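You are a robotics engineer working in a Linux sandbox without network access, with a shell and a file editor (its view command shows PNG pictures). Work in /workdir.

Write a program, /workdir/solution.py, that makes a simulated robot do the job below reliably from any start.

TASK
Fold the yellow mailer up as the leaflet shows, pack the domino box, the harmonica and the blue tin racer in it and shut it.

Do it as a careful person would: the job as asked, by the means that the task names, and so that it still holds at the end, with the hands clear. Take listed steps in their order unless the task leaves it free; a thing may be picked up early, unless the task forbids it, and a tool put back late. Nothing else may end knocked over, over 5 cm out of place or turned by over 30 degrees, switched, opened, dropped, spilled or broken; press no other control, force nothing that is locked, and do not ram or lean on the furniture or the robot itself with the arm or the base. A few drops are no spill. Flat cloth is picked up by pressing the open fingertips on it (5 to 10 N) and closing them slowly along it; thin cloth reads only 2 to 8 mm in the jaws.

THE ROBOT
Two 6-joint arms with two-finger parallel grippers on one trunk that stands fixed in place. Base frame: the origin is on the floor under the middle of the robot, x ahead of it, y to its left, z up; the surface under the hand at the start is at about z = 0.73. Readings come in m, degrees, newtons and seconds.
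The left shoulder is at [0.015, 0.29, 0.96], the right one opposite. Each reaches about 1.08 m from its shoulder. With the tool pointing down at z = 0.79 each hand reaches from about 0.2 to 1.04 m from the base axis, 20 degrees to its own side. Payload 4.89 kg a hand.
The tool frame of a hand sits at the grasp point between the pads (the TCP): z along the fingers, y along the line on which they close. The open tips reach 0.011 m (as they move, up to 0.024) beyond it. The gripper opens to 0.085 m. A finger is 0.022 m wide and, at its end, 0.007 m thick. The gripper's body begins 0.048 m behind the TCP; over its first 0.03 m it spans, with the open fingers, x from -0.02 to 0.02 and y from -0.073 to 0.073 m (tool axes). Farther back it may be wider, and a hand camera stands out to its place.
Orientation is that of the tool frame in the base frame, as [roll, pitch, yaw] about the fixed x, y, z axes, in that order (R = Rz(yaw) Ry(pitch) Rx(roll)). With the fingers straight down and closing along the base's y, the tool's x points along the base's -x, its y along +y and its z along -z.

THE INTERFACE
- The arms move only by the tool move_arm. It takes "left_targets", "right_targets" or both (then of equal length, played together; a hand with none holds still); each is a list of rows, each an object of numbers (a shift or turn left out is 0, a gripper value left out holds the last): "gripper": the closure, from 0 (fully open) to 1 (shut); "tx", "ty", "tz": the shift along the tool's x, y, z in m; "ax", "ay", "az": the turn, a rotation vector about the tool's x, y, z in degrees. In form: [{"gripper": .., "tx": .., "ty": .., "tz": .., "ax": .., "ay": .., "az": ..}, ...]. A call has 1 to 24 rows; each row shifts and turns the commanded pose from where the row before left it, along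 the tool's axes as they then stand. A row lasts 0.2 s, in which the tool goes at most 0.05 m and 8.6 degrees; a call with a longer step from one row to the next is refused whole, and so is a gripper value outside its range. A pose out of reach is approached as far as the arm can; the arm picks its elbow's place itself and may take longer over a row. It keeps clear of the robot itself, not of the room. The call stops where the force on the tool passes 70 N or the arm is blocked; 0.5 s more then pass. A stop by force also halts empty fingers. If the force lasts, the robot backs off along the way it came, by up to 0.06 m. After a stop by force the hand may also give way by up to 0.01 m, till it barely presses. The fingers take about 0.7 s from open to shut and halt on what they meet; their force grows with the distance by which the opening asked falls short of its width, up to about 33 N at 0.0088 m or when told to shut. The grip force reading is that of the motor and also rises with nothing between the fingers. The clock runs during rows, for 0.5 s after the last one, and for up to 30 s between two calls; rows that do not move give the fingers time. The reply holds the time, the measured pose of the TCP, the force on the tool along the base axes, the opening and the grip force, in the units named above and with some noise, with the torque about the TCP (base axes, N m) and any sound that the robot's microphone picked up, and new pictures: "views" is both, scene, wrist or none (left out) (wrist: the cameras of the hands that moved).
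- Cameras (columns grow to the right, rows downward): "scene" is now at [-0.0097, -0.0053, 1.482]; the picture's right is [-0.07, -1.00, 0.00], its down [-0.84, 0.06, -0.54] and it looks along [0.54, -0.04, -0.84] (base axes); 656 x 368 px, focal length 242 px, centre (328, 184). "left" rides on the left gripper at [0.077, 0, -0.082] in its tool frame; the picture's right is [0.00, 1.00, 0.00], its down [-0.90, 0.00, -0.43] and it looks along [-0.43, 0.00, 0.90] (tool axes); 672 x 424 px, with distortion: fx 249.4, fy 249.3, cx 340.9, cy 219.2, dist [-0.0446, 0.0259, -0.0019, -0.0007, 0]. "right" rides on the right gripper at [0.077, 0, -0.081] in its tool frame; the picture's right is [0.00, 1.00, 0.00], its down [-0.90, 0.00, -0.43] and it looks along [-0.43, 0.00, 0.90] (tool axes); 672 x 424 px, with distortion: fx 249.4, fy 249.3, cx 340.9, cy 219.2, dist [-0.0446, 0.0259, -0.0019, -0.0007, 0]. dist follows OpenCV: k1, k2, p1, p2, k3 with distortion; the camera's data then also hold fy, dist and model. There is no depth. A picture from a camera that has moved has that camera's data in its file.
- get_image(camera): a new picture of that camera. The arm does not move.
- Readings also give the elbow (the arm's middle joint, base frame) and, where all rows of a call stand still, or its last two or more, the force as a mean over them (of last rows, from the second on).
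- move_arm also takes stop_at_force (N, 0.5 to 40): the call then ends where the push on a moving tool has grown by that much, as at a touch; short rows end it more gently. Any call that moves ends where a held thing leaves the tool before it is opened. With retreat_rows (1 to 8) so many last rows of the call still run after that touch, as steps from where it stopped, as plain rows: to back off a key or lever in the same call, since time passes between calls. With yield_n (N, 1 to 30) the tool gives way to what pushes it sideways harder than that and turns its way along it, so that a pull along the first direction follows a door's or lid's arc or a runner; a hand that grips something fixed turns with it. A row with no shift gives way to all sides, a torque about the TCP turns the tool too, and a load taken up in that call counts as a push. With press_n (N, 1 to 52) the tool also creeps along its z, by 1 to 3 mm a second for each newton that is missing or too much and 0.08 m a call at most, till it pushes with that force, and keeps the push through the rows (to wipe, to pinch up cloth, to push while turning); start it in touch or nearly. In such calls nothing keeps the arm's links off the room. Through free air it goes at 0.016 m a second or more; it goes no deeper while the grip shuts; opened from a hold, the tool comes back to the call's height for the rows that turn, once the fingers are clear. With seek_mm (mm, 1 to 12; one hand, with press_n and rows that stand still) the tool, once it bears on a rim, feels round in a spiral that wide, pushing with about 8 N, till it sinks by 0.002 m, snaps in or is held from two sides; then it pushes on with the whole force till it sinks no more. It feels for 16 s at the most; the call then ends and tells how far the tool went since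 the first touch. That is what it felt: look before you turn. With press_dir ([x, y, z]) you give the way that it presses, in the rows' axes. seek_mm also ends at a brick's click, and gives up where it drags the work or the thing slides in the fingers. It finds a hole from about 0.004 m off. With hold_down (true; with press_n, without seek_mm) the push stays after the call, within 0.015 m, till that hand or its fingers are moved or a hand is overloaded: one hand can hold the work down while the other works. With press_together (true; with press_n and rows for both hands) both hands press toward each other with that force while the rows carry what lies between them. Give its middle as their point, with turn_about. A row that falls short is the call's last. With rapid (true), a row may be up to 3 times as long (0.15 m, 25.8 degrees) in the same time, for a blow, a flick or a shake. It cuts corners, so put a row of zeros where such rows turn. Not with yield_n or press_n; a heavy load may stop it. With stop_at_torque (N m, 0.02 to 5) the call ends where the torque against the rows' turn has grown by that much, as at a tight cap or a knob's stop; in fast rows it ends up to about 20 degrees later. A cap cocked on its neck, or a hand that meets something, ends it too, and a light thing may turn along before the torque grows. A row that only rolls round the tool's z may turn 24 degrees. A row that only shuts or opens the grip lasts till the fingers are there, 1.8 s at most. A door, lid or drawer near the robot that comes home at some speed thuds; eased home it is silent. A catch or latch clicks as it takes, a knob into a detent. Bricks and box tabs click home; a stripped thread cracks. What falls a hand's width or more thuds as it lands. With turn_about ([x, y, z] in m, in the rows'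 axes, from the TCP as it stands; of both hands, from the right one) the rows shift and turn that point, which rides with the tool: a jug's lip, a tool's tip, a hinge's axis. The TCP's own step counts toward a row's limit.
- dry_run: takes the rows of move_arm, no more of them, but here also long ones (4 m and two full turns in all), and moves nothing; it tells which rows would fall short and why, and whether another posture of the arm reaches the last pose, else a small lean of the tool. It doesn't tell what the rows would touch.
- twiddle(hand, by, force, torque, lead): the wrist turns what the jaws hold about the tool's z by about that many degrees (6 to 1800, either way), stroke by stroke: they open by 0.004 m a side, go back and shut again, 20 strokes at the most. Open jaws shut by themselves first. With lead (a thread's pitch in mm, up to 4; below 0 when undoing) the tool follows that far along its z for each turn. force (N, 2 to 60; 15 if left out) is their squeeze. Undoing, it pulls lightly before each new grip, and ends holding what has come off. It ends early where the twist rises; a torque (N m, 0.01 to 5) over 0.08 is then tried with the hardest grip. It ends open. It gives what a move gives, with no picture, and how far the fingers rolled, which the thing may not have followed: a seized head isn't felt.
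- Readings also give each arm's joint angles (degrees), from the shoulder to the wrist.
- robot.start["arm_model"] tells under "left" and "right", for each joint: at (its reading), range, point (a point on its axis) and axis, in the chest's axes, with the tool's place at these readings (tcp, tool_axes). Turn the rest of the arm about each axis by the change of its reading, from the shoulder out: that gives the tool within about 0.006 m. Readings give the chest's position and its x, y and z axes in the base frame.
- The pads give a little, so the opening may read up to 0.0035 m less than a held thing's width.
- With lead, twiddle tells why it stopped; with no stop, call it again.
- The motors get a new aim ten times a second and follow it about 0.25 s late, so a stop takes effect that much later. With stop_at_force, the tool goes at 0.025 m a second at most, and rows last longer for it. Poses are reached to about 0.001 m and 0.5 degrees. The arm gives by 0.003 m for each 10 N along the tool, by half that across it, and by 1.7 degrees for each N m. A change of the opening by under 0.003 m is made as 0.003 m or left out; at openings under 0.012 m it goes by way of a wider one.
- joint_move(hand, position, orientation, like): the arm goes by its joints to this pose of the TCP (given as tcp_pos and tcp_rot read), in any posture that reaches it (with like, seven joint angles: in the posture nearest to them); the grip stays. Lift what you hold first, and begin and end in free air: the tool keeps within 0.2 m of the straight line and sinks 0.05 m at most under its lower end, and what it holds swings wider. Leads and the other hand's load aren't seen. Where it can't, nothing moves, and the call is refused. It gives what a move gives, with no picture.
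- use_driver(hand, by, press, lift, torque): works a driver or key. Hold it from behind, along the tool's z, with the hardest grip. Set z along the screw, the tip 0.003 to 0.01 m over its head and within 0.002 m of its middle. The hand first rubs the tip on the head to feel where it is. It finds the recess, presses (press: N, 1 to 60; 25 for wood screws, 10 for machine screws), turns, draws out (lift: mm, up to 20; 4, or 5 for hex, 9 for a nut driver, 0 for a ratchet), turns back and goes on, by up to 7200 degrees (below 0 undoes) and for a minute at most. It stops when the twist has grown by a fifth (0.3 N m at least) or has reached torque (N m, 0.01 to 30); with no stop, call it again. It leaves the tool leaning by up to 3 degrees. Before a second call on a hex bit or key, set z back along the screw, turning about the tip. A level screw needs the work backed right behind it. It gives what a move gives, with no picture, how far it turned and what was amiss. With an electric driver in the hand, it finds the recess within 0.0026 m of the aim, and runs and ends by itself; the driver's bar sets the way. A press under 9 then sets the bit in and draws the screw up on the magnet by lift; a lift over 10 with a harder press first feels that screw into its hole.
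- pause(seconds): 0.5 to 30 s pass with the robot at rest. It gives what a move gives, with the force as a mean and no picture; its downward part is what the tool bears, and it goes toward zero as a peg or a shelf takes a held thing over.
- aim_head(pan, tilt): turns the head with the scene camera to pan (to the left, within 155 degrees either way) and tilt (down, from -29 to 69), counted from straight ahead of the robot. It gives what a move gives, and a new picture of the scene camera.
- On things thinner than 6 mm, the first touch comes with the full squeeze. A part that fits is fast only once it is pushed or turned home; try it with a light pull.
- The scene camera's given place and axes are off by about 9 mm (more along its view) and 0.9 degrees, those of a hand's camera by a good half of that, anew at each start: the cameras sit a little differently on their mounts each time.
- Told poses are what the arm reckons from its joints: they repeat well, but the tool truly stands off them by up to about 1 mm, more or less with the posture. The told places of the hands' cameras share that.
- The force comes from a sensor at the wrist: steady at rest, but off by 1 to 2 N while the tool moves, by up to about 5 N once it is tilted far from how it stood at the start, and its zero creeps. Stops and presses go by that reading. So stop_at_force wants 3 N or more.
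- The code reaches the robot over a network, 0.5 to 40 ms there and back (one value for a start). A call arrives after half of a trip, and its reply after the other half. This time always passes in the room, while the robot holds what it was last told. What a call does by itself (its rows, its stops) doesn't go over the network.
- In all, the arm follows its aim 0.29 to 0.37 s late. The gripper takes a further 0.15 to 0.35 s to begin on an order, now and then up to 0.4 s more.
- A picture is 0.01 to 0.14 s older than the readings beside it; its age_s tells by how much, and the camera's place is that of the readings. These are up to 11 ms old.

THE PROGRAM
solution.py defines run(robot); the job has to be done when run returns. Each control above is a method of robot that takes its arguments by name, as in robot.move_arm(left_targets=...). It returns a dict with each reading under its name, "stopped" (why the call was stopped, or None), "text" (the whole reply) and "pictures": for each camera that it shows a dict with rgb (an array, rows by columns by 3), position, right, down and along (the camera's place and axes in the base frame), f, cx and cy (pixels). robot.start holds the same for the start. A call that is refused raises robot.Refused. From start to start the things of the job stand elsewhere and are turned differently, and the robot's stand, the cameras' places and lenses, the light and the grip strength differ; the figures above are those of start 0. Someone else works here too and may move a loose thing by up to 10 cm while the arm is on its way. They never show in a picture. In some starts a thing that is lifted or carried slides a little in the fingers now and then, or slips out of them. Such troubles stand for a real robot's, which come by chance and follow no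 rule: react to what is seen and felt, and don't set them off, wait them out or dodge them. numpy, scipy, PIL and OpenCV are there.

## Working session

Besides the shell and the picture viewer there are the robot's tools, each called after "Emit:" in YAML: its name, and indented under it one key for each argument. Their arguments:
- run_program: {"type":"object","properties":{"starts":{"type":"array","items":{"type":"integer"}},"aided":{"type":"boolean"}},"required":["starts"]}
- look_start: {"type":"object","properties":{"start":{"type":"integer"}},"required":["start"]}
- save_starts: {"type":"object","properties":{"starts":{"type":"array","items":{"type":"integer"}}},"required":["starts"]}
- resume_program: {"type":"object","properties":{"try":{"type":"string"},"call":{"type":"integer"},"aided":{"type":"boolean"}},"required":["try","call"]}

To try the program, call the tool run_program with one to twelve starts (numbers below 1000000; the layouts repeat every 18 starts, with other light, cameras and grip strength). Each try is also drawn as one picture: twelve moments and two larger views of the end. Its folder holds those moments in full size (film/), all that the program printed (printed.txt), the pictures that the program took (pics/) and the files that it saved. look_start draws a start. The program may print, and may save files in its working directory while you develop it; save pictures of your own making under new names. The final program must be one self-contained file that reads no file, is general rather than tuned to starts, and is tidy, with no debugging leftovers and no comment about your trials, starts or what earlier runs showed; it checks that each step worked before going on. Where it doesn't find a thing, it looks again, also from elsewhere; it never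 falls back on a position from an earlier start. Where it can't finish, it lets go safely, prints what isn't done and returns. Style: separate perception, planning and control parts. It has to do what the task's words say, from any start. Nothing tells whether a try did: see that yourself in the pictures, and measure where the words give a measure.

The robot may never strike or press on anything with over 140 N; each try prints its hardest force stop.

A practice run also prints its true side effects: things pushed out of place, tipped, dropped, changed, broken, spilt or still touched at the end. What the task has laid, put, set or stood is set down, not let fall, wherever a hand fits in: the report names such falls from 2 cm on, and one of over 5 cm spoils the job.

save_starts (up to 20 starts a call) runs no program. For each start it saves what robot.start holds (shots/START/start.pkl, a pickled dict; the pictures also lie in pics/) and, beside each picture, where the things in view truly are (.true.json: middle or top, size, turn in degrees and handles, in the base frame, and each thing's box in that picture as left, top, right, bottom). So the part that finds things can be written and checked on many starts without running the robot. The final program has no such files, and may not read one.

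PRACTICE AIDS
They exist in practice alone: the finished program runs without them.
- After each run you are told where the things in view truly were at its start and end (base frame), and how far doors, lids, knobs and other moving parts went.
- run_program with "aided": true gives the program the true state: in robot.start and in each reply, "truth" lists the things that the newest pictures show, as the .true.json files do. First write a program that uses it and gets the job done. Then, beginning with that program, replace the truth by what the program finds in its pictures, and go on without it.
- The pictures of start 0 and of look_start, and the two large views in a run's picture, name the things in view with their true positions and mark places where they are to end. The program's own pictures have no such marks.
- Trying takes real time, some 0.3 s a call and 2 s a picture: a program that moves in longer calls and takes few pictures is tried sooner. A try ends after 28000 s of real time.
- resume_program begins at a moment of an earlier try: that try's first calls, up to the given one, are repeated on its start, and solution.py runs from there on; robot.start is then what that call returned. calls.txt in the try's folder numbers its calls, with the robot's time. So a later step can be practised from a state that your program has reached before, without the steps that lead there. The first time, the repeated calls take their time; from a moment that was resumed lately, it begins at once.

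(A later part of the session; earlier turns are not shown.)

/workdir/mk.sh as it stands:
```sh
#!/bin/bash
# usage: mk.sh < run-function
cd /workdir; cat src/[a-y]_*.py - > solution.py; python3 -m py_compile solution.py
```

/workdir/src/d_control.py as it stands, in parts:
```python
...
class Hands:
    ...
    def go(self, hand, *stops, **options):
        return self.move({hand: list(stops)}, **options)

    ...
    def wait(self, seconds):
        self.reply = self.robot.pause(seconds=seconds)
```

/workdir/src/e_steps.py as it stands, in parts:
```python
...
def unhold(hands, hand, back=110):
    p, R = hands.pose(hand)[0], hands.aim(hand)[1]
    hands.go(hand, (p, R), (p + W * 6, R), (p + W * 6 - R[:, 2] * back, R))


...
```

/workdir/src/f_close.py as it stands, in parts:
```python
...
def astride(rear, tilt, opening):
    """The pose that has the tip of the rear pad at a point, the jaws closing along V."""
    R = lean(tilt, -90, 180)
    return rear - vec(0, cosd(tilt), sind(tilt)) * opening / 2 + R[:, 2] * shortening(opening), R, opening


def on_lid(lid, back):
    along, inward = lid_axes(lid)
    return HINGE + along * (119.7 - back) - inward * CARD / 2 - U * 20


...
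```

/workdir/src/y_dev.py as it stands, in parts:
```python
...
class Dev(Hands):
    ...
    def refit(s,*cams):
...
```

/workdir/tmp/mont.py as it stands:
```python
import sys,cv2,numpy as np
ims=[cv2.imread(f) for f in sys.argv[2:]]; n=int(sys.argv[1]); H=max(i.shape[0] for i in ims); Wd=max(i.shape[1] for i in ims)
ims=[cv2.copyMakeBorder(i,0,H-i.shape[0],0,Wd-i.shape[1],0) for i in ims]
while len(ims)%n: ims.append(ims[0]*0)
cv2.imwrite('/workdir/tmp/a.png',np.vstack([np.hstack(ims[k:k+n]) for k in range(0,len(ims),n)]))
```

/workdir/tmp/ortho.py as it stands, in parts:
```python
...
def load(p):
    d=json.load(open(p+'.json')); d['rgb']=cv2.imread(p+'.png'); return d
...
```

Emit:
resume_program:
  try: "runs/034_start14"
  call: 280
  aided: true

```text
start 14: the program ran to its end; ended at 552 s after 21 calls; force stops 0; side effects: toy box lid is still touched; toy box flap is still touched; toy box right side is still touched; toy box right roll is still touched; picture: runs/035_start14/film.png
truly, at the start (base frame, m): yellow mailer middle [0.44, 0.213, 0.731], turned -91.0 degrees; domino box middle [0.547, -0.209, 0.748], turned -55.0 degrees; yellow mailer inside top [0.444, 0.213, 0.733], turned -91.0 degrees; harmonica middle [0.692, -0.12, 0.748], turned -54.0 degrees; blue tin racer middle [0.624, -0.162, 0.748], turned -64.0 degrees; posting board middle [0.607, -0.173, 0.734], turned -58.0 degrees; yellow mailer right inner wall middle [0.438, 0.005, 0.731], turned to 0.0 degrees (shut 90.0, open 0.0); yellow mailer left lid wing middle [0.628, 0.327, 0.731], turned to 0.0 degrees (shut 90.0, open 0.0); yellow mailer lid middle [0.626, 0.211, 0.731], turned to -0.0 degrees (shut 90.0, open 0.0); yellow mailer tuck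 flap middle [0.715, 0.21, 0.731], turned to -0.0 degrees (shut 90.0, open 0.0); yellow mailer left back ear middle [0.534, 0.339, 0.731], turned to 0.0 degrees (shut 90.0, open 0.0); yellow mailer back wall middle [0.534, 0.212, 0.731], turned to -0.0 degrees (shut 90.0, open 0.0); yellow mailer right wall top middle [0.438, 0.041, 0.731], turned to 0.0 degrees (shut 90.0, open 0.0); mailer leaflet middle [0.902, 0.213, 0.863], turned -85.0 degrees; yellow mailer right back ear middle [0.531, 0.084, 0.731], turned to 0.0 degrees (shut 90.0, open 0.0); yellow mailer right lid wing middle [0.626, 0.094, 0.731], turned to 0.0 degrees (shut 90.0, open 0.0)
truly, at the end (base frame, m): yellow mailer middle [0.44, 0.217, 0.731], turned -90.0 degrees; domino box middle [0.443, 0.219, 0.743], turned 0.0 degrees; yellow mailer tuck flap middle [0.392, 0.217, 0.815], turned to 113.0 degrees (shut 90.0, open 0.0); yellow mailer right lid wing middle [0.437, 0.125, 0.799], turned to 88.7 degrees (shut 90.0, open 0.0); yellow mailer right wall top middle [0.441, 0.118, 0.796], turned to 92.3 degrees (shut 90.0, open 0.0); yellow mailer lid middle [0.447, 0.217, 0.821], turned to 66.1 degrees (shut 90.0, open 0.0); yellow mailer right front ear middle [0.407, 0.117, 0.763], turned to 90.0 degrees (shut 90.0, open 0.0); yellow mailer right outer wall middle [0.441, 0.114, 0.764], turned to 90.4 degrees (shut 90.0, open 0.0); yellow mailer right inner wall middle [0.441, 0.121, 0.764], turned to 88.0 degrees (shut 90.0, open 0.0); yellow mailer front wall middle [0.379, 0.217, 0.764], turned to 89.6 degrees (shut 90.0, open 0.0); yellow mailer left lid wing middle [0.436, 0.31, 0.799], turned to 88.5 degrees (shut 90.0, open 0.0); yellow mailer left wall top middle [0.44, 0.317,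 0.797], turned to 84.4 degrees (shut 90.0, open 0.0); yellow mailer left front ear middle [0.406, 0.317, 0.763], turned to 89.5 degrees (shut 90.0, open 0.0); yellow mailer left inner wall middle [0.44, 0.314, 0.765], turned to 94.9 degrees (shut 90.0, open 0.0); yellow mailer left outer wall middle [0.44, 0.321, 0.764], turned to 89.6 degrees (shut 90.0, open 0.0); yellow mailer back wall middle [0.502, 0.218, 0.764], turned to 90.2 degrees (shut 90.0, open 0.0)
truly, parts that move: yellow mailer right inner wall turns from 90 (shut) to 0 (open) degrees: 0 at the start, 0 to 89.8 on the way, 88 at the end; yellow mailer left lid wing turns from 90 (shut) to 0 (open) degrees: 0 at the start, 0 to 147.1 on the way, 88.5 at the end; yellow mailer lid turns from 90 (shut) to 0 (open) degrees: -0 at the start, -48.6 to 66.1 on the way, 66.1 at the end; yellow mailer tuck flap turns from 90 (shut) to 0 (open) degrees: -0 at the start, -0 to 113.3 on the way, 113 at the end; yellow mailer left back ear turns from 90 (shut) to 0 (open) degrees: 0 at the start, 0 to 90 on the way, 89.6 at the end; yellow mailer back wall turns from 90 (shut) to 0 (open) degrees: -0 at the start, -0 to 91.2 on the way, 90.2 at the end; yellow mailer right wall top turns from 90 (shut) to 0 (open) degrees: 0 at the start, 0 to 92.3 on the way, 92.3 at the end; yellow mailer right back ear turns from 90 (shut) to 0 (open) degrees: 0 at the start, 0 to 90.9 on the way, 90.9 at the end
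TRUTH (array([-215.,  444.,    1.]), -91.0, 0) rwt=90 row=90 riw=90 rbe=91 tf=57 rlw=85 fw=90 bw=91 l=-49 llw=86 lwt=84 liw=95
hold      533.3 r [108.4 -25.2  71.4] e [ 0.4 -0.2 -0.6] 0.0 F [ 1. -2.  0.] w0   l=-49 rlw=85 llw=86 tf=57 lwt=84 fw=90 bw=91
hold      535.0 r [106.3 -25.2  65.6] e [-0.3 -0.2  9.2] 0.7 F [ 5. -5. 21.] w0   l=-49 rlw=85 llw=86 tf=57 lwt=84 fw=90 bw=91
hold      535.8 r [106.3 -25.2  65.6] e [-0.7  1.4 11.4] 0.9 F [ 6. -4. 25.] w0   l=-49 rlw=85 llw=86 tf=57 lwt=84 fw=90 bw=91
hold      536.6 r [106.2 -25.2  65.6] e [-1.3  2.7 12.3] 1.1 F [ 6. -2. 27.] w0   l=-49 rlw=85 llw=86 tf=57 lwt=84 fw=90 bw=91
shut      539.2 l [-19.5 114.4 145.2] e [0.5 0.7 0.6] 0.2 F [-1.  1. -2.] w85   l=-49 rlw=85 llw=86 tf=57 lwt=84 fw=90 bw=91
shut      542.2 l [-20.2 -21.5 164.8] e [-0.2  0.5 -0.9] 0.3 F [-1.  2. -1.] w85   l=26 rlw=85 llw=86 tf=57 lwt=84 fw=90 bw=91
shut      543.8 l [-19.9  -1.6 161.2] e [ 0.1  0.5 -0.9] 0.4 F [-1.  1. -2.] w50   l=24 rlw=85 llw=86 tf=57 lwt=84 fw=90 bw=91
shut      545.2 l [-19.8 -10.5 153.2] e [ 0.2  0.2 -0.1] 0.1 F [ 0.  0. -1.] w50   l=28 rlw=86 llw=86 tf=70 lwt=84 fw=90 bw=91
shut      546.4 l [-19.5 -18.4 141.8] e [ 0.5 -0.1  0.2] 0.1 F [ 1. -0.  1.] w50   l=35 rlw=88 llw=87 tf=78 lwt=84 fw=90 bw=91
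shut      547.6 l [-19.8 -22.8 128.2] e [ 0.2  0.1 -0. ] 0.3 F [-0. -2.  3.] w51   l=42 rlw=89 llw=88 tf=90 lwt=84 fw=90 bw=91
shut      548.9 l [-19.7 -25.7 114.9] e [ 0.3 -1.1  0.4] 0.3 F [ 0. -2.  2.] w51   l=49 rlw=89 llw=88 tf=99 lwt=84 fw=90 bw=91
shut      550.1 l [-19.9 -22.9 101.3] e [ 0.1 -0.9  0.6] 0.2 F [ 1. -5.  4.] w51   l=57 rlw=89 llw=88 tf=113 lwt=84 fw=90
shut      551.2 l [-19.6 -25.5  91.5] e [ 0.4 -1.  -0.1] 0.3 F [ 3. -4.  3.] w51   l=61 rlw=89 llw=88 tf=113 lwt=84 fw=90
shut      552.2 l [-19.7 -27.9  82.4] e [ 0.3 -0.6 -0.3] 0.3 F [ 1. -2.  3.] w51   l=66 rlw=89 llw=88 tf=113 lwt=84 fw=90
TRUTH (array([-1.6, -3.7,  1. ]), -90.0, 0) tf=113 rlw=89 rwt=92 l=66 rfe=90 row=90 riw=88 fw=90 llw=88 lwt=84 lfe=90 liw=95 low=90 bw=90
```

```bash
cd /workdir; cat >> src/f_close.py <<'E'


def press_lid(hands):
    hands.go('left', *[astride(on_lid(158, 48), 30, w) for w in (60, 72, 85, 85)])
    for a, t in ((163, 25), (168, 20), (173, 15), (178, 12), (182, 10)):
        hands.go('left', astride(on_lid(a, 40), t, 85), step=5, angle=4)
    hands.wait(8)
    for a in (180, 177, 173, 165):
        hands.go('left', astride(on_lid(a, 40), 10, 85), step=5)
    hands.go('left', astride(on_lid(165, 40) + W * 80, 10, 85))
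    hands.wait(10)
E
./mk.sh <<'E'
@guard
def run(h):
    h.refit('scene','left','right')
    h.watch=['l','rlw','llw','tf','lwt','fw','bw']; h.quiet=False
    press_lid(h)
    unhold(h,'right')
    h.wait(20)
    h.refit('scene','left','right')
E
python3 tmp/mont.py 3 $(ls runs/035_start14/pics/*.png | tail -9)
```

```text
(no output)
```

Emit:
resume_program:
  try: "runs/035_start14"
  call: 300
  aided: true

```text
start 14: the program ran to its end; ended at 586 s after 21 calls; force stops 0; side effects: none; picture: runs/036_start14/film.png
truly, at the start (base frame, m): yellow mailer middle [0.44, 0.213, 0.731], turned -91.0 degrees; domino box middle [0.547, -0.209, 0.748], turned -55.0 degrees; yellow mailer inside top [0.444, 0.213, 0.733], turned -91.0 degrees; harmonica middle [0.692, -0.12, 0.748], turned -54.0 degrees; blue tin racer middle [0.624, -0.162, 0.748], turned -64.0 degrees; posting board middle [0.607, -0.173, 0.734], turned -58.0 degrees; yellow mailer right inner wall middle [0.438, 0.005, 0.731], turned to 0.0 degrees (shut 90.0, open 0.0); yellow mailer left lid wing middle [0.628, 0.327, 0.731], turned to 0.0 degrees (shut 90.0, open 0.0); yellow mailer lid middle [0.626, 0.211, 0.731], turned to -0.0 degrees (shut 90.0, open 0.0); yellow mailer tuck flap middle [0.715, 0.21, 0.731], turned to -0.0 degrees (shut 90.0, open 0.0); yellow mailer left back ear middle [0.534, 0.339, 0.731], turned to 0.0 degrees (shut 90.0, open 0.0); yellow mailer back wall middle [0.534, 0.212, 0.731], turned to -0.0 degrees (shut 90.0, open 0.0); yellow mailer right wall top middle [0.438, 0.041, 0.731], turned to 0.0 degrees (shut 90.0, open 0.0); mailer leaflet middle [0.902, 0.213, 0.863], turned -85.0 degrees; yellow mailer right back ear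 middle [0.531, 0.084, 0.731], turned to 0.0 degrees (shut 90.0, open 0.0); yellow mailer right lid wing middle [0.626, 0.094, 0.731], turned to 0.0 degrees (shut 90.0, open 0.0)
truly, at the end (base frame, m): yellow mailer middle [0.44, 0.218, 0.731], turned -90.0 degrees; yellow mailer lid middle [0.441, 0.218, 0.795], turned to 90.7 degrees (shut 90.0, open 0.0); yellow mailer right wall top middle [0.441, 0.117, 0.796], turned to 92.1 degrees (shut 90.0, open 0.0); yellow mailer front wall middle [0.378, 0.217, 0.764], turned to 89.2 degrees (shut 90.0, open 0.0); yellow mailer tuck flap middle [0.381, 0.217, 0.763], turned to 88.9 degrees (shut 90.0, open 0.0); yellow mailer left wall top middle [0.44, 0.318, 0.797], turned to 84.3 degrees (shut 90.0, open 0.0); yellow mailer right lid wing middle [0.441, 0.125, 0.77], turned to 88.3 degrees (shut 90.0, open 0.0); yellow mailer left lid wing middle [0.44, 0.31, 0.77], turned to 89.1 degrees (shut 90.0, open 0.0); yellow mailer right outer wall middle [0.441, 0.114, 0.764], turned to 89.6 degrees (shut 90.0, open 0.0); yellow mailer right inner wall middle [0.441, 0.121, 0.764], turned to 88.0 degrees (shut 90.0, open 0.0); yellow mailer left inner wall middle [0.44, 0.314, 0.765], turned to 95.0 degrees (shut 90.0, open 0.0); yellow mailer left outer wall middle [0.44, 0.321, 0.764], turned to 89.6 degrees (shut 90.0, open 0.0); yellow mailer back wall middle [0.501, 0.218, 0.764], turned to 91.1 degrees (shut 90.0, open 0.0); posting board middle [0.607, -0.173, 0.734], turned -58.0 degrees
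truly, parts that move: yellow mailer right inner wall turns from 90 (shut) to 0 (open) degrees: 0 at the start, 0 to 89.8 on the way, 88 at the end; yellow mailer left lid wing turns from 90 (shut) to 0 (open) degrees: 0 at the start, 0 to 89.1 on the way, 89.1 at the end; yellow mailer lid turns from 90 (shut) to 0 (open) degrees: -0 at the start, -48.6 to 90.8 on the way, 90.7 at the end; yellow mailer tuck flap turns from 90 (shut) to 0 (open) degrees: -0 at the start, -0 to 113.3 on the way, 88.9 at the end; yellow mailer left back ear turns from 90 (shut) to 0 (open) degrees: 0 at the start, 0 to 89.6 on the way, 89.6 at the end; yellow mailer back wall turns from 90 (shut) to 0 (open) degrees: -0 at the start, -0 to 91.2 on the way, 91.1 at the end; yellow mailer right wall top turns from 90 (shut) to 0 (open) degrees: 0 at the start, 0 to 92.3 on the way, 92.1 at the end; yellow mailer right back ear turns from 90 (shut) to 0 (open) degrees: 0 at the start, 0 to 0 on the way, 0 at the end
TRUTH (array([-217.,  440.,    1.]), -90.0, 0) tf=113 rlw=89 rwt=92 l=66 rfe=90 row=90 riw=88 fw=90 llw=88 lwt=84 lfe=90 liw=95 low=90 bw=90
press_lid 553.9 l [-20.3 -33.8  61.9] e [-0.3  0.9  0.6] 0.5 F [2. 3. 5.] w85   l=65 rlw=89 llw=88 tf=103 lwt=84 fw=88 bw=91
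press_lid 555.1 l [-20.4 -46.6  60.4] e [-0.4  0.7 -0.2] 0.5 F [1. 2. 2.] w85   l=71 rlw=89 llw=89 tf=102 lwt=84 fw=89 bw=91
press_lid 556.1 l [-20.6 -51.   56.5] e [-0.6  0.6 -0.3] 0.5 F [0. 0. 3.] w85   l=76 rlw=88 llw=89 tf=100 lwt=84 fw=89 bw=91
press_lid 557.1 l [-20.5 -54.2  53.6] e [-0.5  0.9  0.4] 0.7 F [0. 2. 3.] w85   l=81 rlw=88 llw=89 tf=97 lwt=84 fw=89 bw=91
press_lid 558.1 l [-20.3 -56.3  48.7] e [-0.3  0.7  0.4] 0.4 F [-0.  0.  3.] w85   l=86 rlw=88 llw=89 tf=93 lwt=84 fw=89 bw=91
press_lid 558.9 l [-20.2 -56.9  44.1] e [-0.2  0.8 -0. ] 0.6 F [-0. -0.  2.] w85   l=91 rlw=88 llw=89 tf=89 lwt=84 fw=89 bw=91
wait      567.4 l [-20.2 -56.9  44. ] e [-0.2  0.8 -0.1] 0.6 F [-0. -0.  2.] w85   l=91 rlw=88 llw=89 tf=89 lwt=84 fw=89 bw=91
wait      567.4 r [106.9 -25.   65.2] e [ 0.1 -0.  -0.1] 0.0 F [ 3. -1. 26.] w0   l=91 rlw=88 llw=89 tf=89 lwt=84 fw=89 bw=91
press_lid 568.2 l [-19.9 -57.1  45.9] e [ 0.1  0.7 -1. ] 0.6 F [ 0. -0.  0.] w85   l=91 rlw=88 llw=89 tf=89 lwt=84 fw=89 bw=91
press_lid 569.0 l [-19.8 -56.5  50.5] e [ 0.2  1.1 -0.6] 0.6 F [ 1.  0. -0.] w85   l=91 rlw=88 llw=89 tf=89 lwt=84 fw=89 bw=91
press_lid 570.0 l [-20.6 -56.1  56.3] e [-0.6  0.9 -0.3] 0.6 F [ 1. -0. -0.] w85   l=91 rlw=88 llw=89 tf=89 lwt=84 fw=89 bw=91
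press_lid 571.2 l [-20.  -53.8  66.4] e [-0.   0.9 -1.1] 0.6 F [ 1. -0. -1.] w85   l=91 rlw=88 llw=89 tf=89 lwt=84 fw=89 bw=91
press_lid 572.2 l [-20.3 -54.8 146.7] e [-0.3 -0.  -0.8] 0.6 F [ 0. -0. -0.] w85   l=91 rlw=88 llw=89 tf=89 lwt=84 fw=89 bw=91
wait      582.7 l [-20.6 -55.1 146.7] e [-0.6 -0.4 -0.8] 0.6 F [ 0.  0. -0.] w85   l=91 rlw=88 llw=89 tf=89 lwt=84 fw=89 bw=91
wait      582.7 r [106.7 -25.2  65.2] e [-0.1 -0.1 -0.1] 0.1 F [ 3. -1. 26.] w0   l=91 rlw=88 llw=89 tf=89 lwt=84 fw=89 bw=91
unhold    585.5 r [145.4 -29.1 162.4] e [0. 0. 0.] 0.0 F [ 1. -1.  0.] w0   l=91 rlw=88 llw=89 tf=89 lwt=84 fw=89 bw=91
FAILED the right hand fell short
TRUTH (array([-0.8, -0.4,  1. ]), -90.0, 0) l=91 rwt=92 fw=89 tf=89 lwt=84 rlw=88 llw=89 lfe=90 rfe=90 row=90 riw=88 liw=95 low=90 bw=91
```

View /workdir/runs/036_start14/film.png

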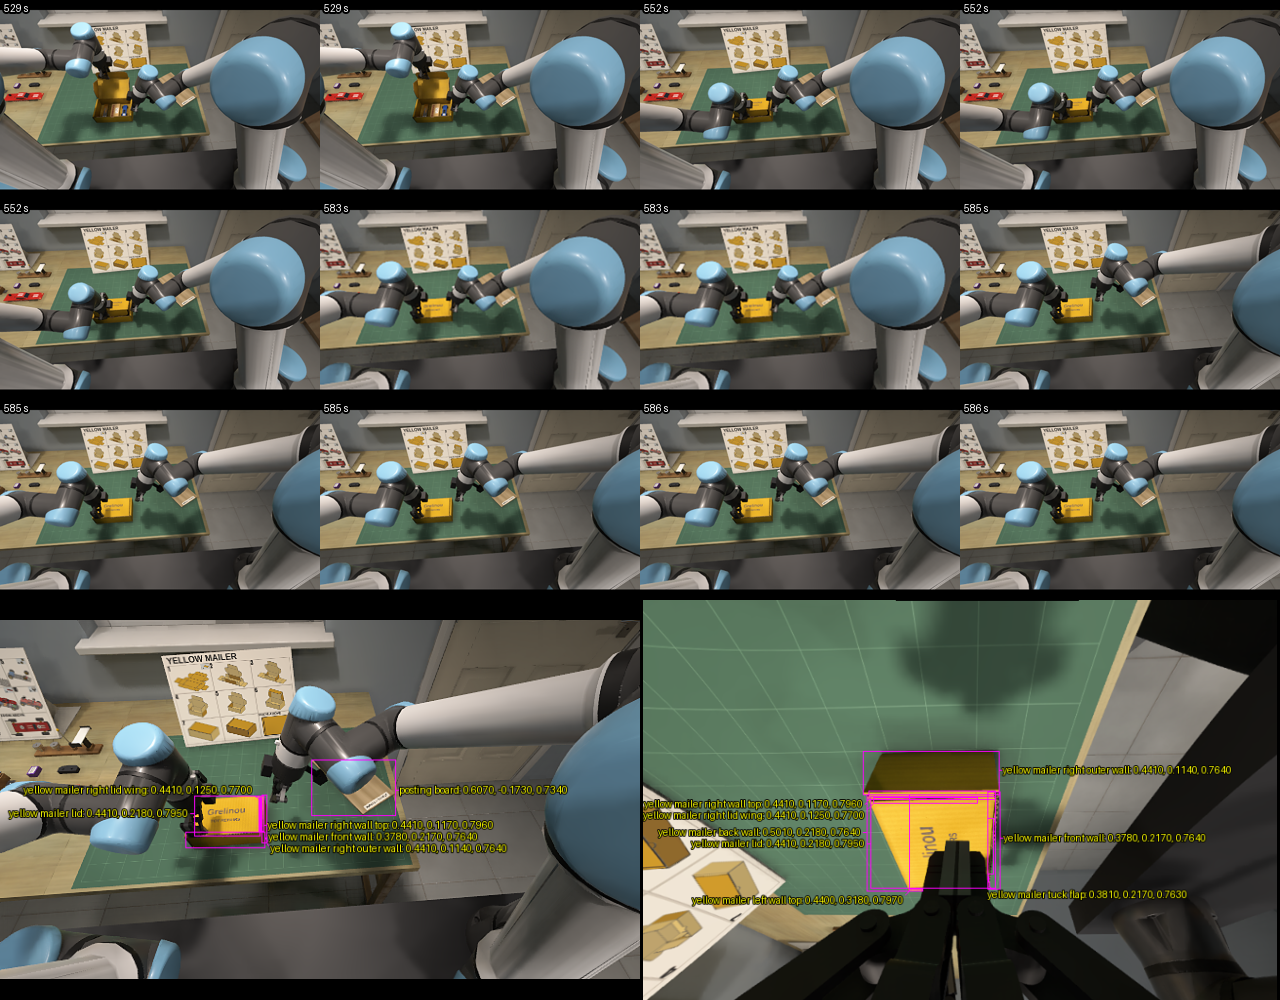

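```bash
cd /workdir; cp -r src src_v1; cat tmp/ortho.py tmp/lay2.py tmp/mont.py; python3 - <<'E'
import pickle,json
s=pickle.load(open('shots/0/start.pkl','rb'))
print(s.keys()); 
for c,p in s['pictures'].items(): print(c,{k:(v if k!='rgb' else v.shape) for k,v in p.items()})
E
ls shots/0/pics; python3 -c "
import json;d=json.load(open('/workdir/shots/0/pics/000_scene.true.json'));t=d['things'] if isinstance(d,dict) else d
for x in t[:8]: print(x)"
```

```text
import cv2,json,numpy as np
def load(p):
    d=json.load(open(p+'.json')); d['rgb']=cv2.imread(p+'.png'); return d
def proj(cam,P):
    M=np.array([cam['right'],cam['down'],cam['along']]); q=(P-np.array(cam['position']))@M.T
    x=q[...,0]/q[...,2];y=q[...,1]/q[...,2]
    if 'dist' in cam:
        k1,k2,p1,p2,k3=cam['dist'];r=x*x+y*y;s=1+k1*r+k2*r*r+k3*r**3
        x,y=x*s+2*p1*x*y+p2*(r+2*x*x),y*s+p1*(r+2*y*y)+2*p2*x*y
    return np.stack([cam['f']*x+cam['cx'],cam.get('fy',cam['f'])*y+cam['cy']],-1)
def ortho(cam,c,yaw,ur,vr,s,z):
    a=np.radians(yaw);u=np.array([np.cos(a),np.sin(a),0]);v=np.array([-np.sin(a),np.cos(a),0])
    U,V=np.meshgrid(np.arange(ur[0],ur[1],1/s),np.arange(vr[1],vr[0],-1/s))
    P=np.array([c[0],c[1],z])+U[...,None]*u/1000+V[...,None]*v/1000
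    px=proj(cam,P).astype(np.float32)
    im=cv2.remap(cam['rgb'],px[...,0],px[...,1],cv2.INTER_CUBIC)
    for x in range(int(np.ceil(ur[0]/10))*10,ur[1],10):
        for y in range(int(np.ceil(vr[0]/10))*10,vr[1],10):
            p=(int((x-ur[0])*s),int((vr[1]-y)*s)); cv2.circle(im,p,2 if x%50==0 and y%50==0 else 1,(255,0,0),-1)
            if x%50==0 and y%50==0: cv2.putText(im,f'{x},{y}',p,0,.4,(0,0,200))
    return im
if __name__=='__main__':
    d='runs/002_start0/pics/'
    cv2.imwrite('tmp/a.png',ortho(load(d+'004_left'),(.379,.152),-102,(-260,260),(-140,90),3.7,.733))
    cv2.imwrite('tmp/b.png',ortho(load(d+'006_left'),(.379,.152),-102,(-180,180),(40,320),4.5,.733))
import json,pickle,numpy as np,cv2,sys
sys.path.insert(0,'tmp')
from ortho import *
tiles=[]
for i in range(18):
    T={}
    for c in ['scene','left','right']:
        for x in json.load(open(f'shots/{i}/pics/000_{c}.true.json'))['things']: T[x['name']]=x
    m=T['yellow mailer']
    print(i,m['centre'][:2],m['yaw'],*[(n[-7:],T[n]['centre'][:2],T[n]['yaw']) for n in ['mailer leaflet','posting board'] if n in T])
    cam=load(f'shots/{i}/pics/000_scene')
    s=4.
    Y,X=np.meshgrid(np.arange(640,-600,-s),np.arange(1150,100,-s))
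    P=np.stack([X/1000,Y/1000,X*0+.731],-1)
    px=proj(cam,P).astype(np.float32); im=cv2.remap(cam['rgb'],px[...,0],px[...,1],cv2.INTER_CUBIC); cv2.putText(im,str(i),(5,20),0,.7,(0,0,255),2)
    for x in range(200,1100,200):
        for y in range(-400,600,200): cv2.circle(im,(int((640-y)/s),int((1150-x)/s)),3 if (x,y)==(400,0) else 1,(0,0,255),-1)
    tiles.append(im)
cv2.imwrite('tmp/a.png',np.vstack([np.hstack(tiles[k:k+6]) for k in (0,6,12)]))
import sys,cv2,numpy as np
ims=[cv2.imread(f) for f in sys.argv[2:]]; n=int(sys.argv[1]); H=max(i.shape[0] for i in ims); Wd=max(i.shape[1] for i in ims)
ims=[cv2.copyMakeBorder(i,0,H-i.shape[0],0,Wd-i.shape[1],0) for i in ims]
while len(ims)%n: ims.append(ims[0]*0)
cv2.imwrite('/workdir/tmp/a.png',np.vstack([np.hstack(ims[k:k+n]) for k in range(0,len(ims),n)]))
dict_keys(['stopped', 'text', 'clock', 'left_tcp_pos', 'left_tcp_rot', 'left_contact_force', 'left_torque', 'left_gripper_width', 'left_gripper_force', 'left_joint angles', 'left_elbow', 'right_tcp_pos', 'right_tcp_rot', 'right_contact_force', 'right_torque', 'right_gripper_width', 'right_gripper_force', 'right_joint angles', 'right_elbow', 'chest position', 'chest axes', 'head pan, tilt', 'pictures', 'arm_model'])
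scene {'position': array([-0.0097, -0.0053,  1.482 ]), 'right': array([-0.0685, -0.9977,  0.    ]), 'down': array([-0.8398,  0.0577, -0.5397]), 'along': array([ 0.5385, -0.037 , -0.8418]), 'f': 241.6, 'cx': 328.0, 'cy': 184.0, 'age_s': 0.034, 'rgb': (368, 656, 3)}
right {'position': array([ 0.5365, -0.3492,  1.0769]), 'right': array([-1.4e-03,  1.0e+00, -3.0e-04]), 'down': array([0.9032, 0.0013, 0.4293]), 'along': array([ 4.293e-01,  3.000e-04, -9.032e-01]), 'f': 249.4, 'cx': 340.9, 'cy': 219.2, 'fy': 249.3, 'dist': array([-0.0446,  0.0259, -0.0019, -0.0007,  0.    ]), 'model': 'radial', 'age_s': 0.051, 'rgb': (424, 672, 3)}
left {'position': array([0.4724, 0.1105, 1.1003]), 'right': array([-1.9e-03,  1.0e+00,  2.0e-04]), 'down': array([0.9032, 0.0016, 0.4293]), 'along': array([ 0.4293,  0.001 , -0.9032]), 'f': 249.4, 'cx': 340.9, 'cy': 219.2, 'fy': 249.3, 'dist': array([-0.0446,  0.0259, -0.0019, -0.0007,  0.    ]), 'model': 'radial', 'age_s': 0.036, 'rgb': (424, 672, 3)}
000_left.json
000_left.png
000_left.true.json
000_right.json
000_right.png
000_right.true.json
000_scene.json
000_scene.png
000_scene.true.json
{'name': 'yellow mailer', 'centre': [0.379, 0.152, 0.731], 'size': [0.206, 0.123, 0.003], 'yaw': -102.0, 'tilt': 0, 'foot_top_z': [0.73, 0.733], 'box': [236, 187, 304, 227]}
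{'name': 'domino box', 'centre': [0.635, -0.277, 0.748], 'size': [0.096, 0.05, 0.02], 'yaw': 74.0, 'tilt': 0, 'foot_top_z': [0.738, 0.758], 'box': [368, 133, 393, 149]}
{'name': 'yellow mailer inside', 'top': [0.383, 0.151, 0.733], 'size': [0.162, 0.096], 'yaw': -102.0}
{'name': 'harmonica', 'centre': [0.475, -0.221, 0.748], 'size': [0.102, 0.028, 0.021], 'yaw': 75.0, 'tilt': 0, 'foot_top_z': [0.738, 0.759], 'box': [360, 169, 388, 181]}
{'name': 'blue tin racer', 'centre': [0.55, -0.247, 0.748], 'size': [0.085, 0.036, 0.02], 'yaw': 65.0, 'tilt': 0, 'foot_top_z': [0.738, 0.758], 'box': [366, 152, 388, 165]}
{'name': 'posting board', 'centre': [0.569, -0.254, 0.734], 'size': [0.14, 0.28, 0.008], 'yaw': 71.0, 'tilt': 0, 'foot_top_z': [0.73, 0.738], 'box': [353, 128, 399, 190]}
{'name': 'yellow mailer lid', 'centre': [0.561, 0.112, 0.731], 'moves': 'turns', 'axis': [-0.21, -0.98, 0.0], 'pivot': [0.502, 0.125, 0.731], 'now': -0.0, 'shut_open': [90.0, 0.0], 'box': [256, 148, 311, 179]}
{'name': 'yellow mailer back wall', 'centre': [0.471, 0.132, 0.731], 'moves': 'turns', 'axis': [-0.21, -0.98, 0.0], 'pivot': [0.439, 0.139, 0.731], 'now': -0.0, 'shut_open': [90.0, 0.0], 'box': [249, 172, 307, 194]}
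```

```bash
cd /workdir; python3 tmp/lay2.py
```

```text
0 [0.379, 0.152] -102.0 ('leaflet', [0.843, 0.21], -107.0) ('g board', [0.569, -0.254], 71.0)
1 [0.379, 0.093] -67.0 ('leaflet', [0.877, -0.059], -94.0)
2 [0.412, 0.2] -100.0 ('leaflet', [0.899, 0.173], -87.0) ('g board', [0.61, -0.16], 59.0)
3 [0.439, 0.201] -104.0 ('leaflet', [0.896, 0.171], -80.0) ('g board', [0.616, -0.192], -67.0)
4 [0.517, 0.148] -83.0 ('g board', [0.653, -0.198], 122.0)
5 [0.409, 0.246] -53.0 ('g board', [0.51, -0.125], -180.0)
6 [0.455, 0.099] -93.0
7 [0.416, 0.045] -75.0 ('leaflet', [0.899, 0.099], -86.0) ('g board', [0.534, -0.326], 103.0)
8 [0.422, 0.094] -80.0 ('g board', [0.578, -0.26], -74.0)
9 [0.359, 0.112] -83.0 ('leaflet', [0.836, -0.038], -104.0) ('g board', [0.386, -0.281], 98.0)
10 [0.393, 0.2] -102.0 ('leaflet', [0.928, 0.193], -100.0) ('g board', [0.61, -0.159], -93.0)
11 [0.428, 0.097] -99.0 ('g board', [0.595, -0.278], -110.0)
12 [0.499, 0.193] -91.0 ('leaflet', [0.956, 0.237], -105.0) ('g board', [0.487, -0.182], 90.0)
13 [0.406, 0.19] -68.0 ('leaflet', [0.9, 0.06], -104.0) ('g board', [0.542, -0.175], -67.0)
14 [0.44, 0.213] -91.0 ('leaflet', [0.902, 0.213], -85.0) ('g board', [0.607, -0.173], -58.0)
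15 [0.346, 0.202] -74.0 ('leaflet', [0.834, 0.18], -103.0) ('g board', [0.43, -0.118], 108.0)
16 [0.69, 0.215] -130.0 ('leaflet', [0.969, -0.27], -124.0) ('g board', [0.516, -0.143], -147.0)
17 [0.417, 0.101] -89.0 ('g board', [0.522, -0.213], -91.0)
```

View /workdir/tmp/a.png

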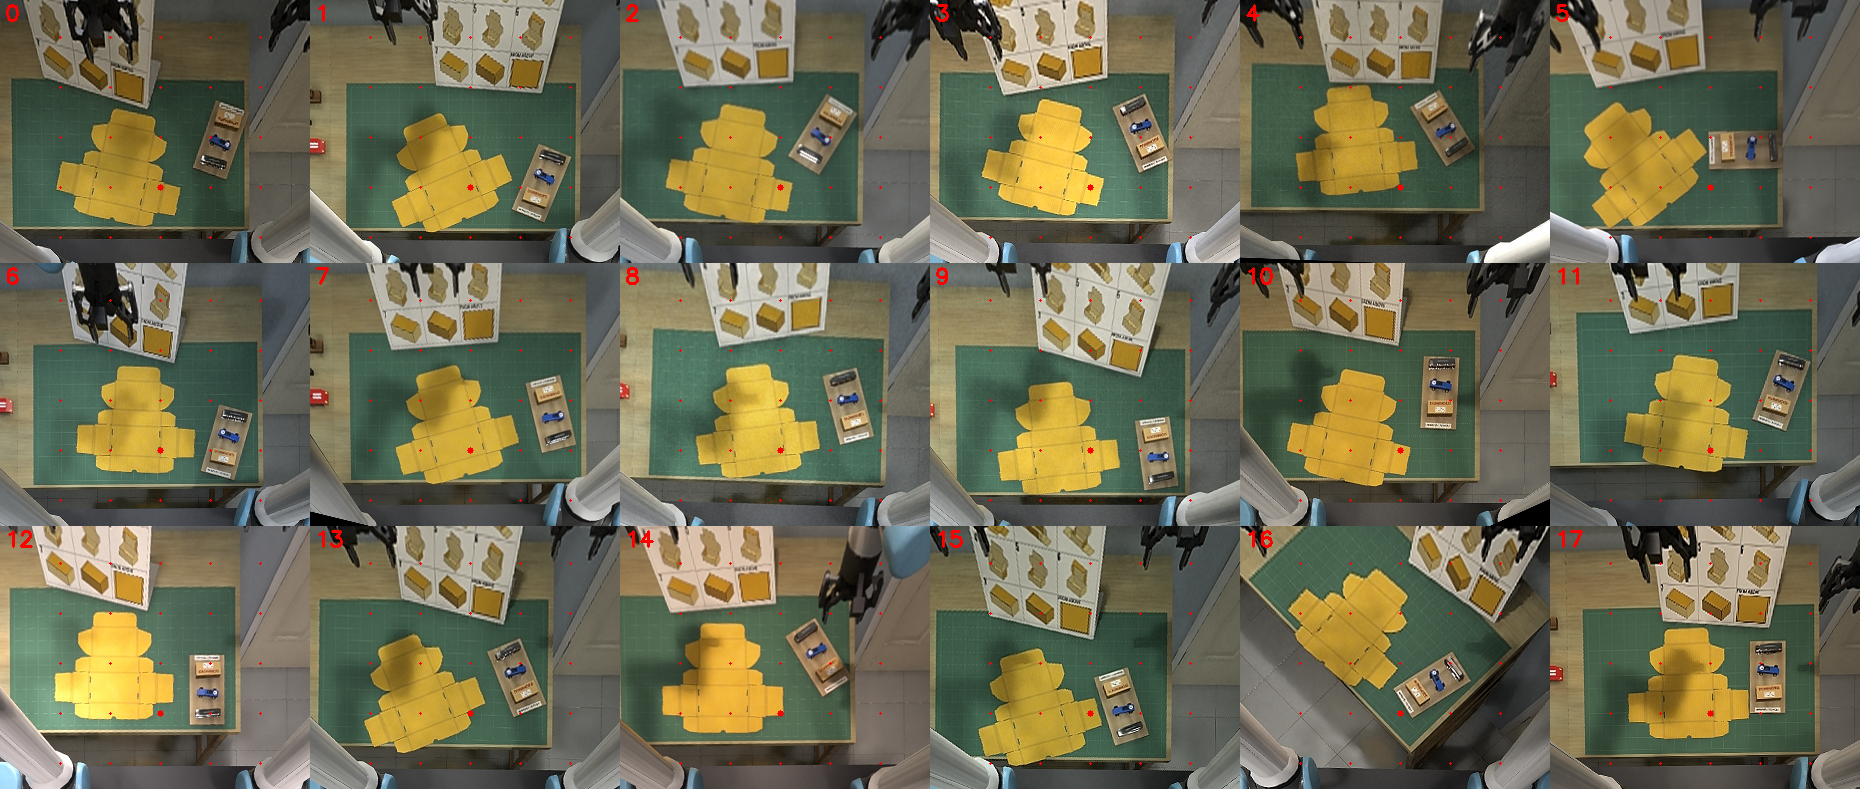

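Emit:
save_starts:
  starts: [18,19,20,21,22,23,24,25,26,27,28,29,30,31,32,33,34,35]

```text
shots/18: start.pkl, pics/000_scene.true.json, pics/000_right.true.json, pics/000_left.true.json
shots/19: start.pkl, pics/000_scene.true.json, pics/000_right.true.json, pics/000_left.true.json
shots/20: start.pkl, pics/000_scene.true.json, pics/000_right.true.json, pics/000_left.true.json
shots/21: start.pkl, pics/000_scene.true.json, pics/000_right.true.json, pics/000_left.true.json
shots/22: start.pkl, pics/000_scene.true.json, pics/000_right.true.json, pics/000_left.true.json
shots/23: start.pkl, pics/000_scene.true.json, pics/000_right.true.json, pics/000_left.true.json
shots/24: start.pkl, pics/000_scene.true.json, pics/000_right.true.json, pics/000_left.true.json
shots/25: start.pkl, pics/000_scene.true.json, pics/000_right.true.json, pics/000_left.true.json
shots/26: start.pkl, pics/000_scene.true.json, pics/000_right.true.json, pics/000_left.true.json
shots/27: start.pkl, pics/000_scene.true.json, pics/000_right.true.json, pics/000_left.true.json
shots/28: start.pkl, pics/000_scene.true.json, pics/000_right.true.json, pics/000_left.true.json
shots/29: start.pkl, pics/000_scene.true.json, pics/000_right.true.json, pics/000_left.true.json
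shots/30: start.pkl, pics/000_scene.true.json, pics/000_right.true.json, pics/000_left.true.json
shots/31: start.pkl, pics/000_scene.true.json, pics/000_right.true.json, pics/000_left.true.json
shots/32: start.pkl, pics/000_scene.true.json, pics/000_right.true.json, pics/000_left.true.json
shots/33: start.pkl, pics/000_scene.true.json, pics/000_right.true.json, pics/000_left.true.json
shots/34: start.pkl, pics/000_scene.true.json, pics/000_right.true.json, pics/000_left.true.json
shots/35: start.pkl, pics/000_scene.true.json, pics/000_right.true.json, pics/000_left.true.json
```

```bash
cd /workdir; sed -e 's/range(18)/range(18,36)/' tmp/lay2.py > tmp/lay3.py; python3 tmp/lay3.py
```

```text
18 [0.379, 0.152] -102.0 ('leaflet', [0.843, 0.21], -107.0) ('g board', [0.569, -0.254], 71.0)
19 [0.379, 0.093] -67.0
20 [0.412, 0.201] -100.0 ('leaflet', [0.899, 0.174], -87.0) ('g board', [0.61, -0.159], 59.0)
21 [0.439, 0.201] -104.0 ('leaflet', [0.896, 0.171], -80.0) ('g board', [0.616, -0.192], -67.0)
22 [0.517, 0.148] -83.0 ('g board', [0.653, -0.198], 122.0)
23 [0.409, 0.246] -53.0 ('leaflet', [0.879, 0.246], -82.0) ('g board', [0.51, -0.125], -180.0)
24 [0.455, 0.099] -93.0 ('leaflet', [0.918, 0.119], -105.0)
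25 [0.416, 0.045] -75.0 ('leaflet', [0.9, 0.098], -86.0) ('g board', [0.533, -0.326], 103.0)
26 [0.422, 0.094] -80.0 ('g board', [0.578, -0.26], -74.0)
27 [0.359, 0.112] -83.0 ('leaflet', [0.836, -0.038], -104.0) ('g board', [0.386, -0.281], 98.0)
28 [0.393, 0.2] -102.0 ('g board', [0.61, -0.159], -93.0)
29 [0.428, 0.097] -99.0 ('g board', [0.595, -0.278], -110.0)
30 [0.499, 0.193] -91.0 ('g board', [0.487, -0.182], 90.0)
31 [0.406, 0.19] -68.0 ('g board', [0.542, -0.175], -67.0)
32 [0.44, 0.213] -91.0 ('leaflet', [0.902, 0.213], -85.0) ('g board', [0.607, -0.173], -58.0)
33 [0.346, 0.202] -74.0 ('leaflet', [0.834, 0.18], -103.0) ('g board', [0.43, -0.118], 108.0)
34 [0.69, 0.215] -130.0 ('g board', [0.516, -0.143], -147.0)
35 [0.417, 0.101] -89.0 ('leaflet', [0.829, -0.02], -95.0) ('g board', [0.522, -0.213], -91.0)
```

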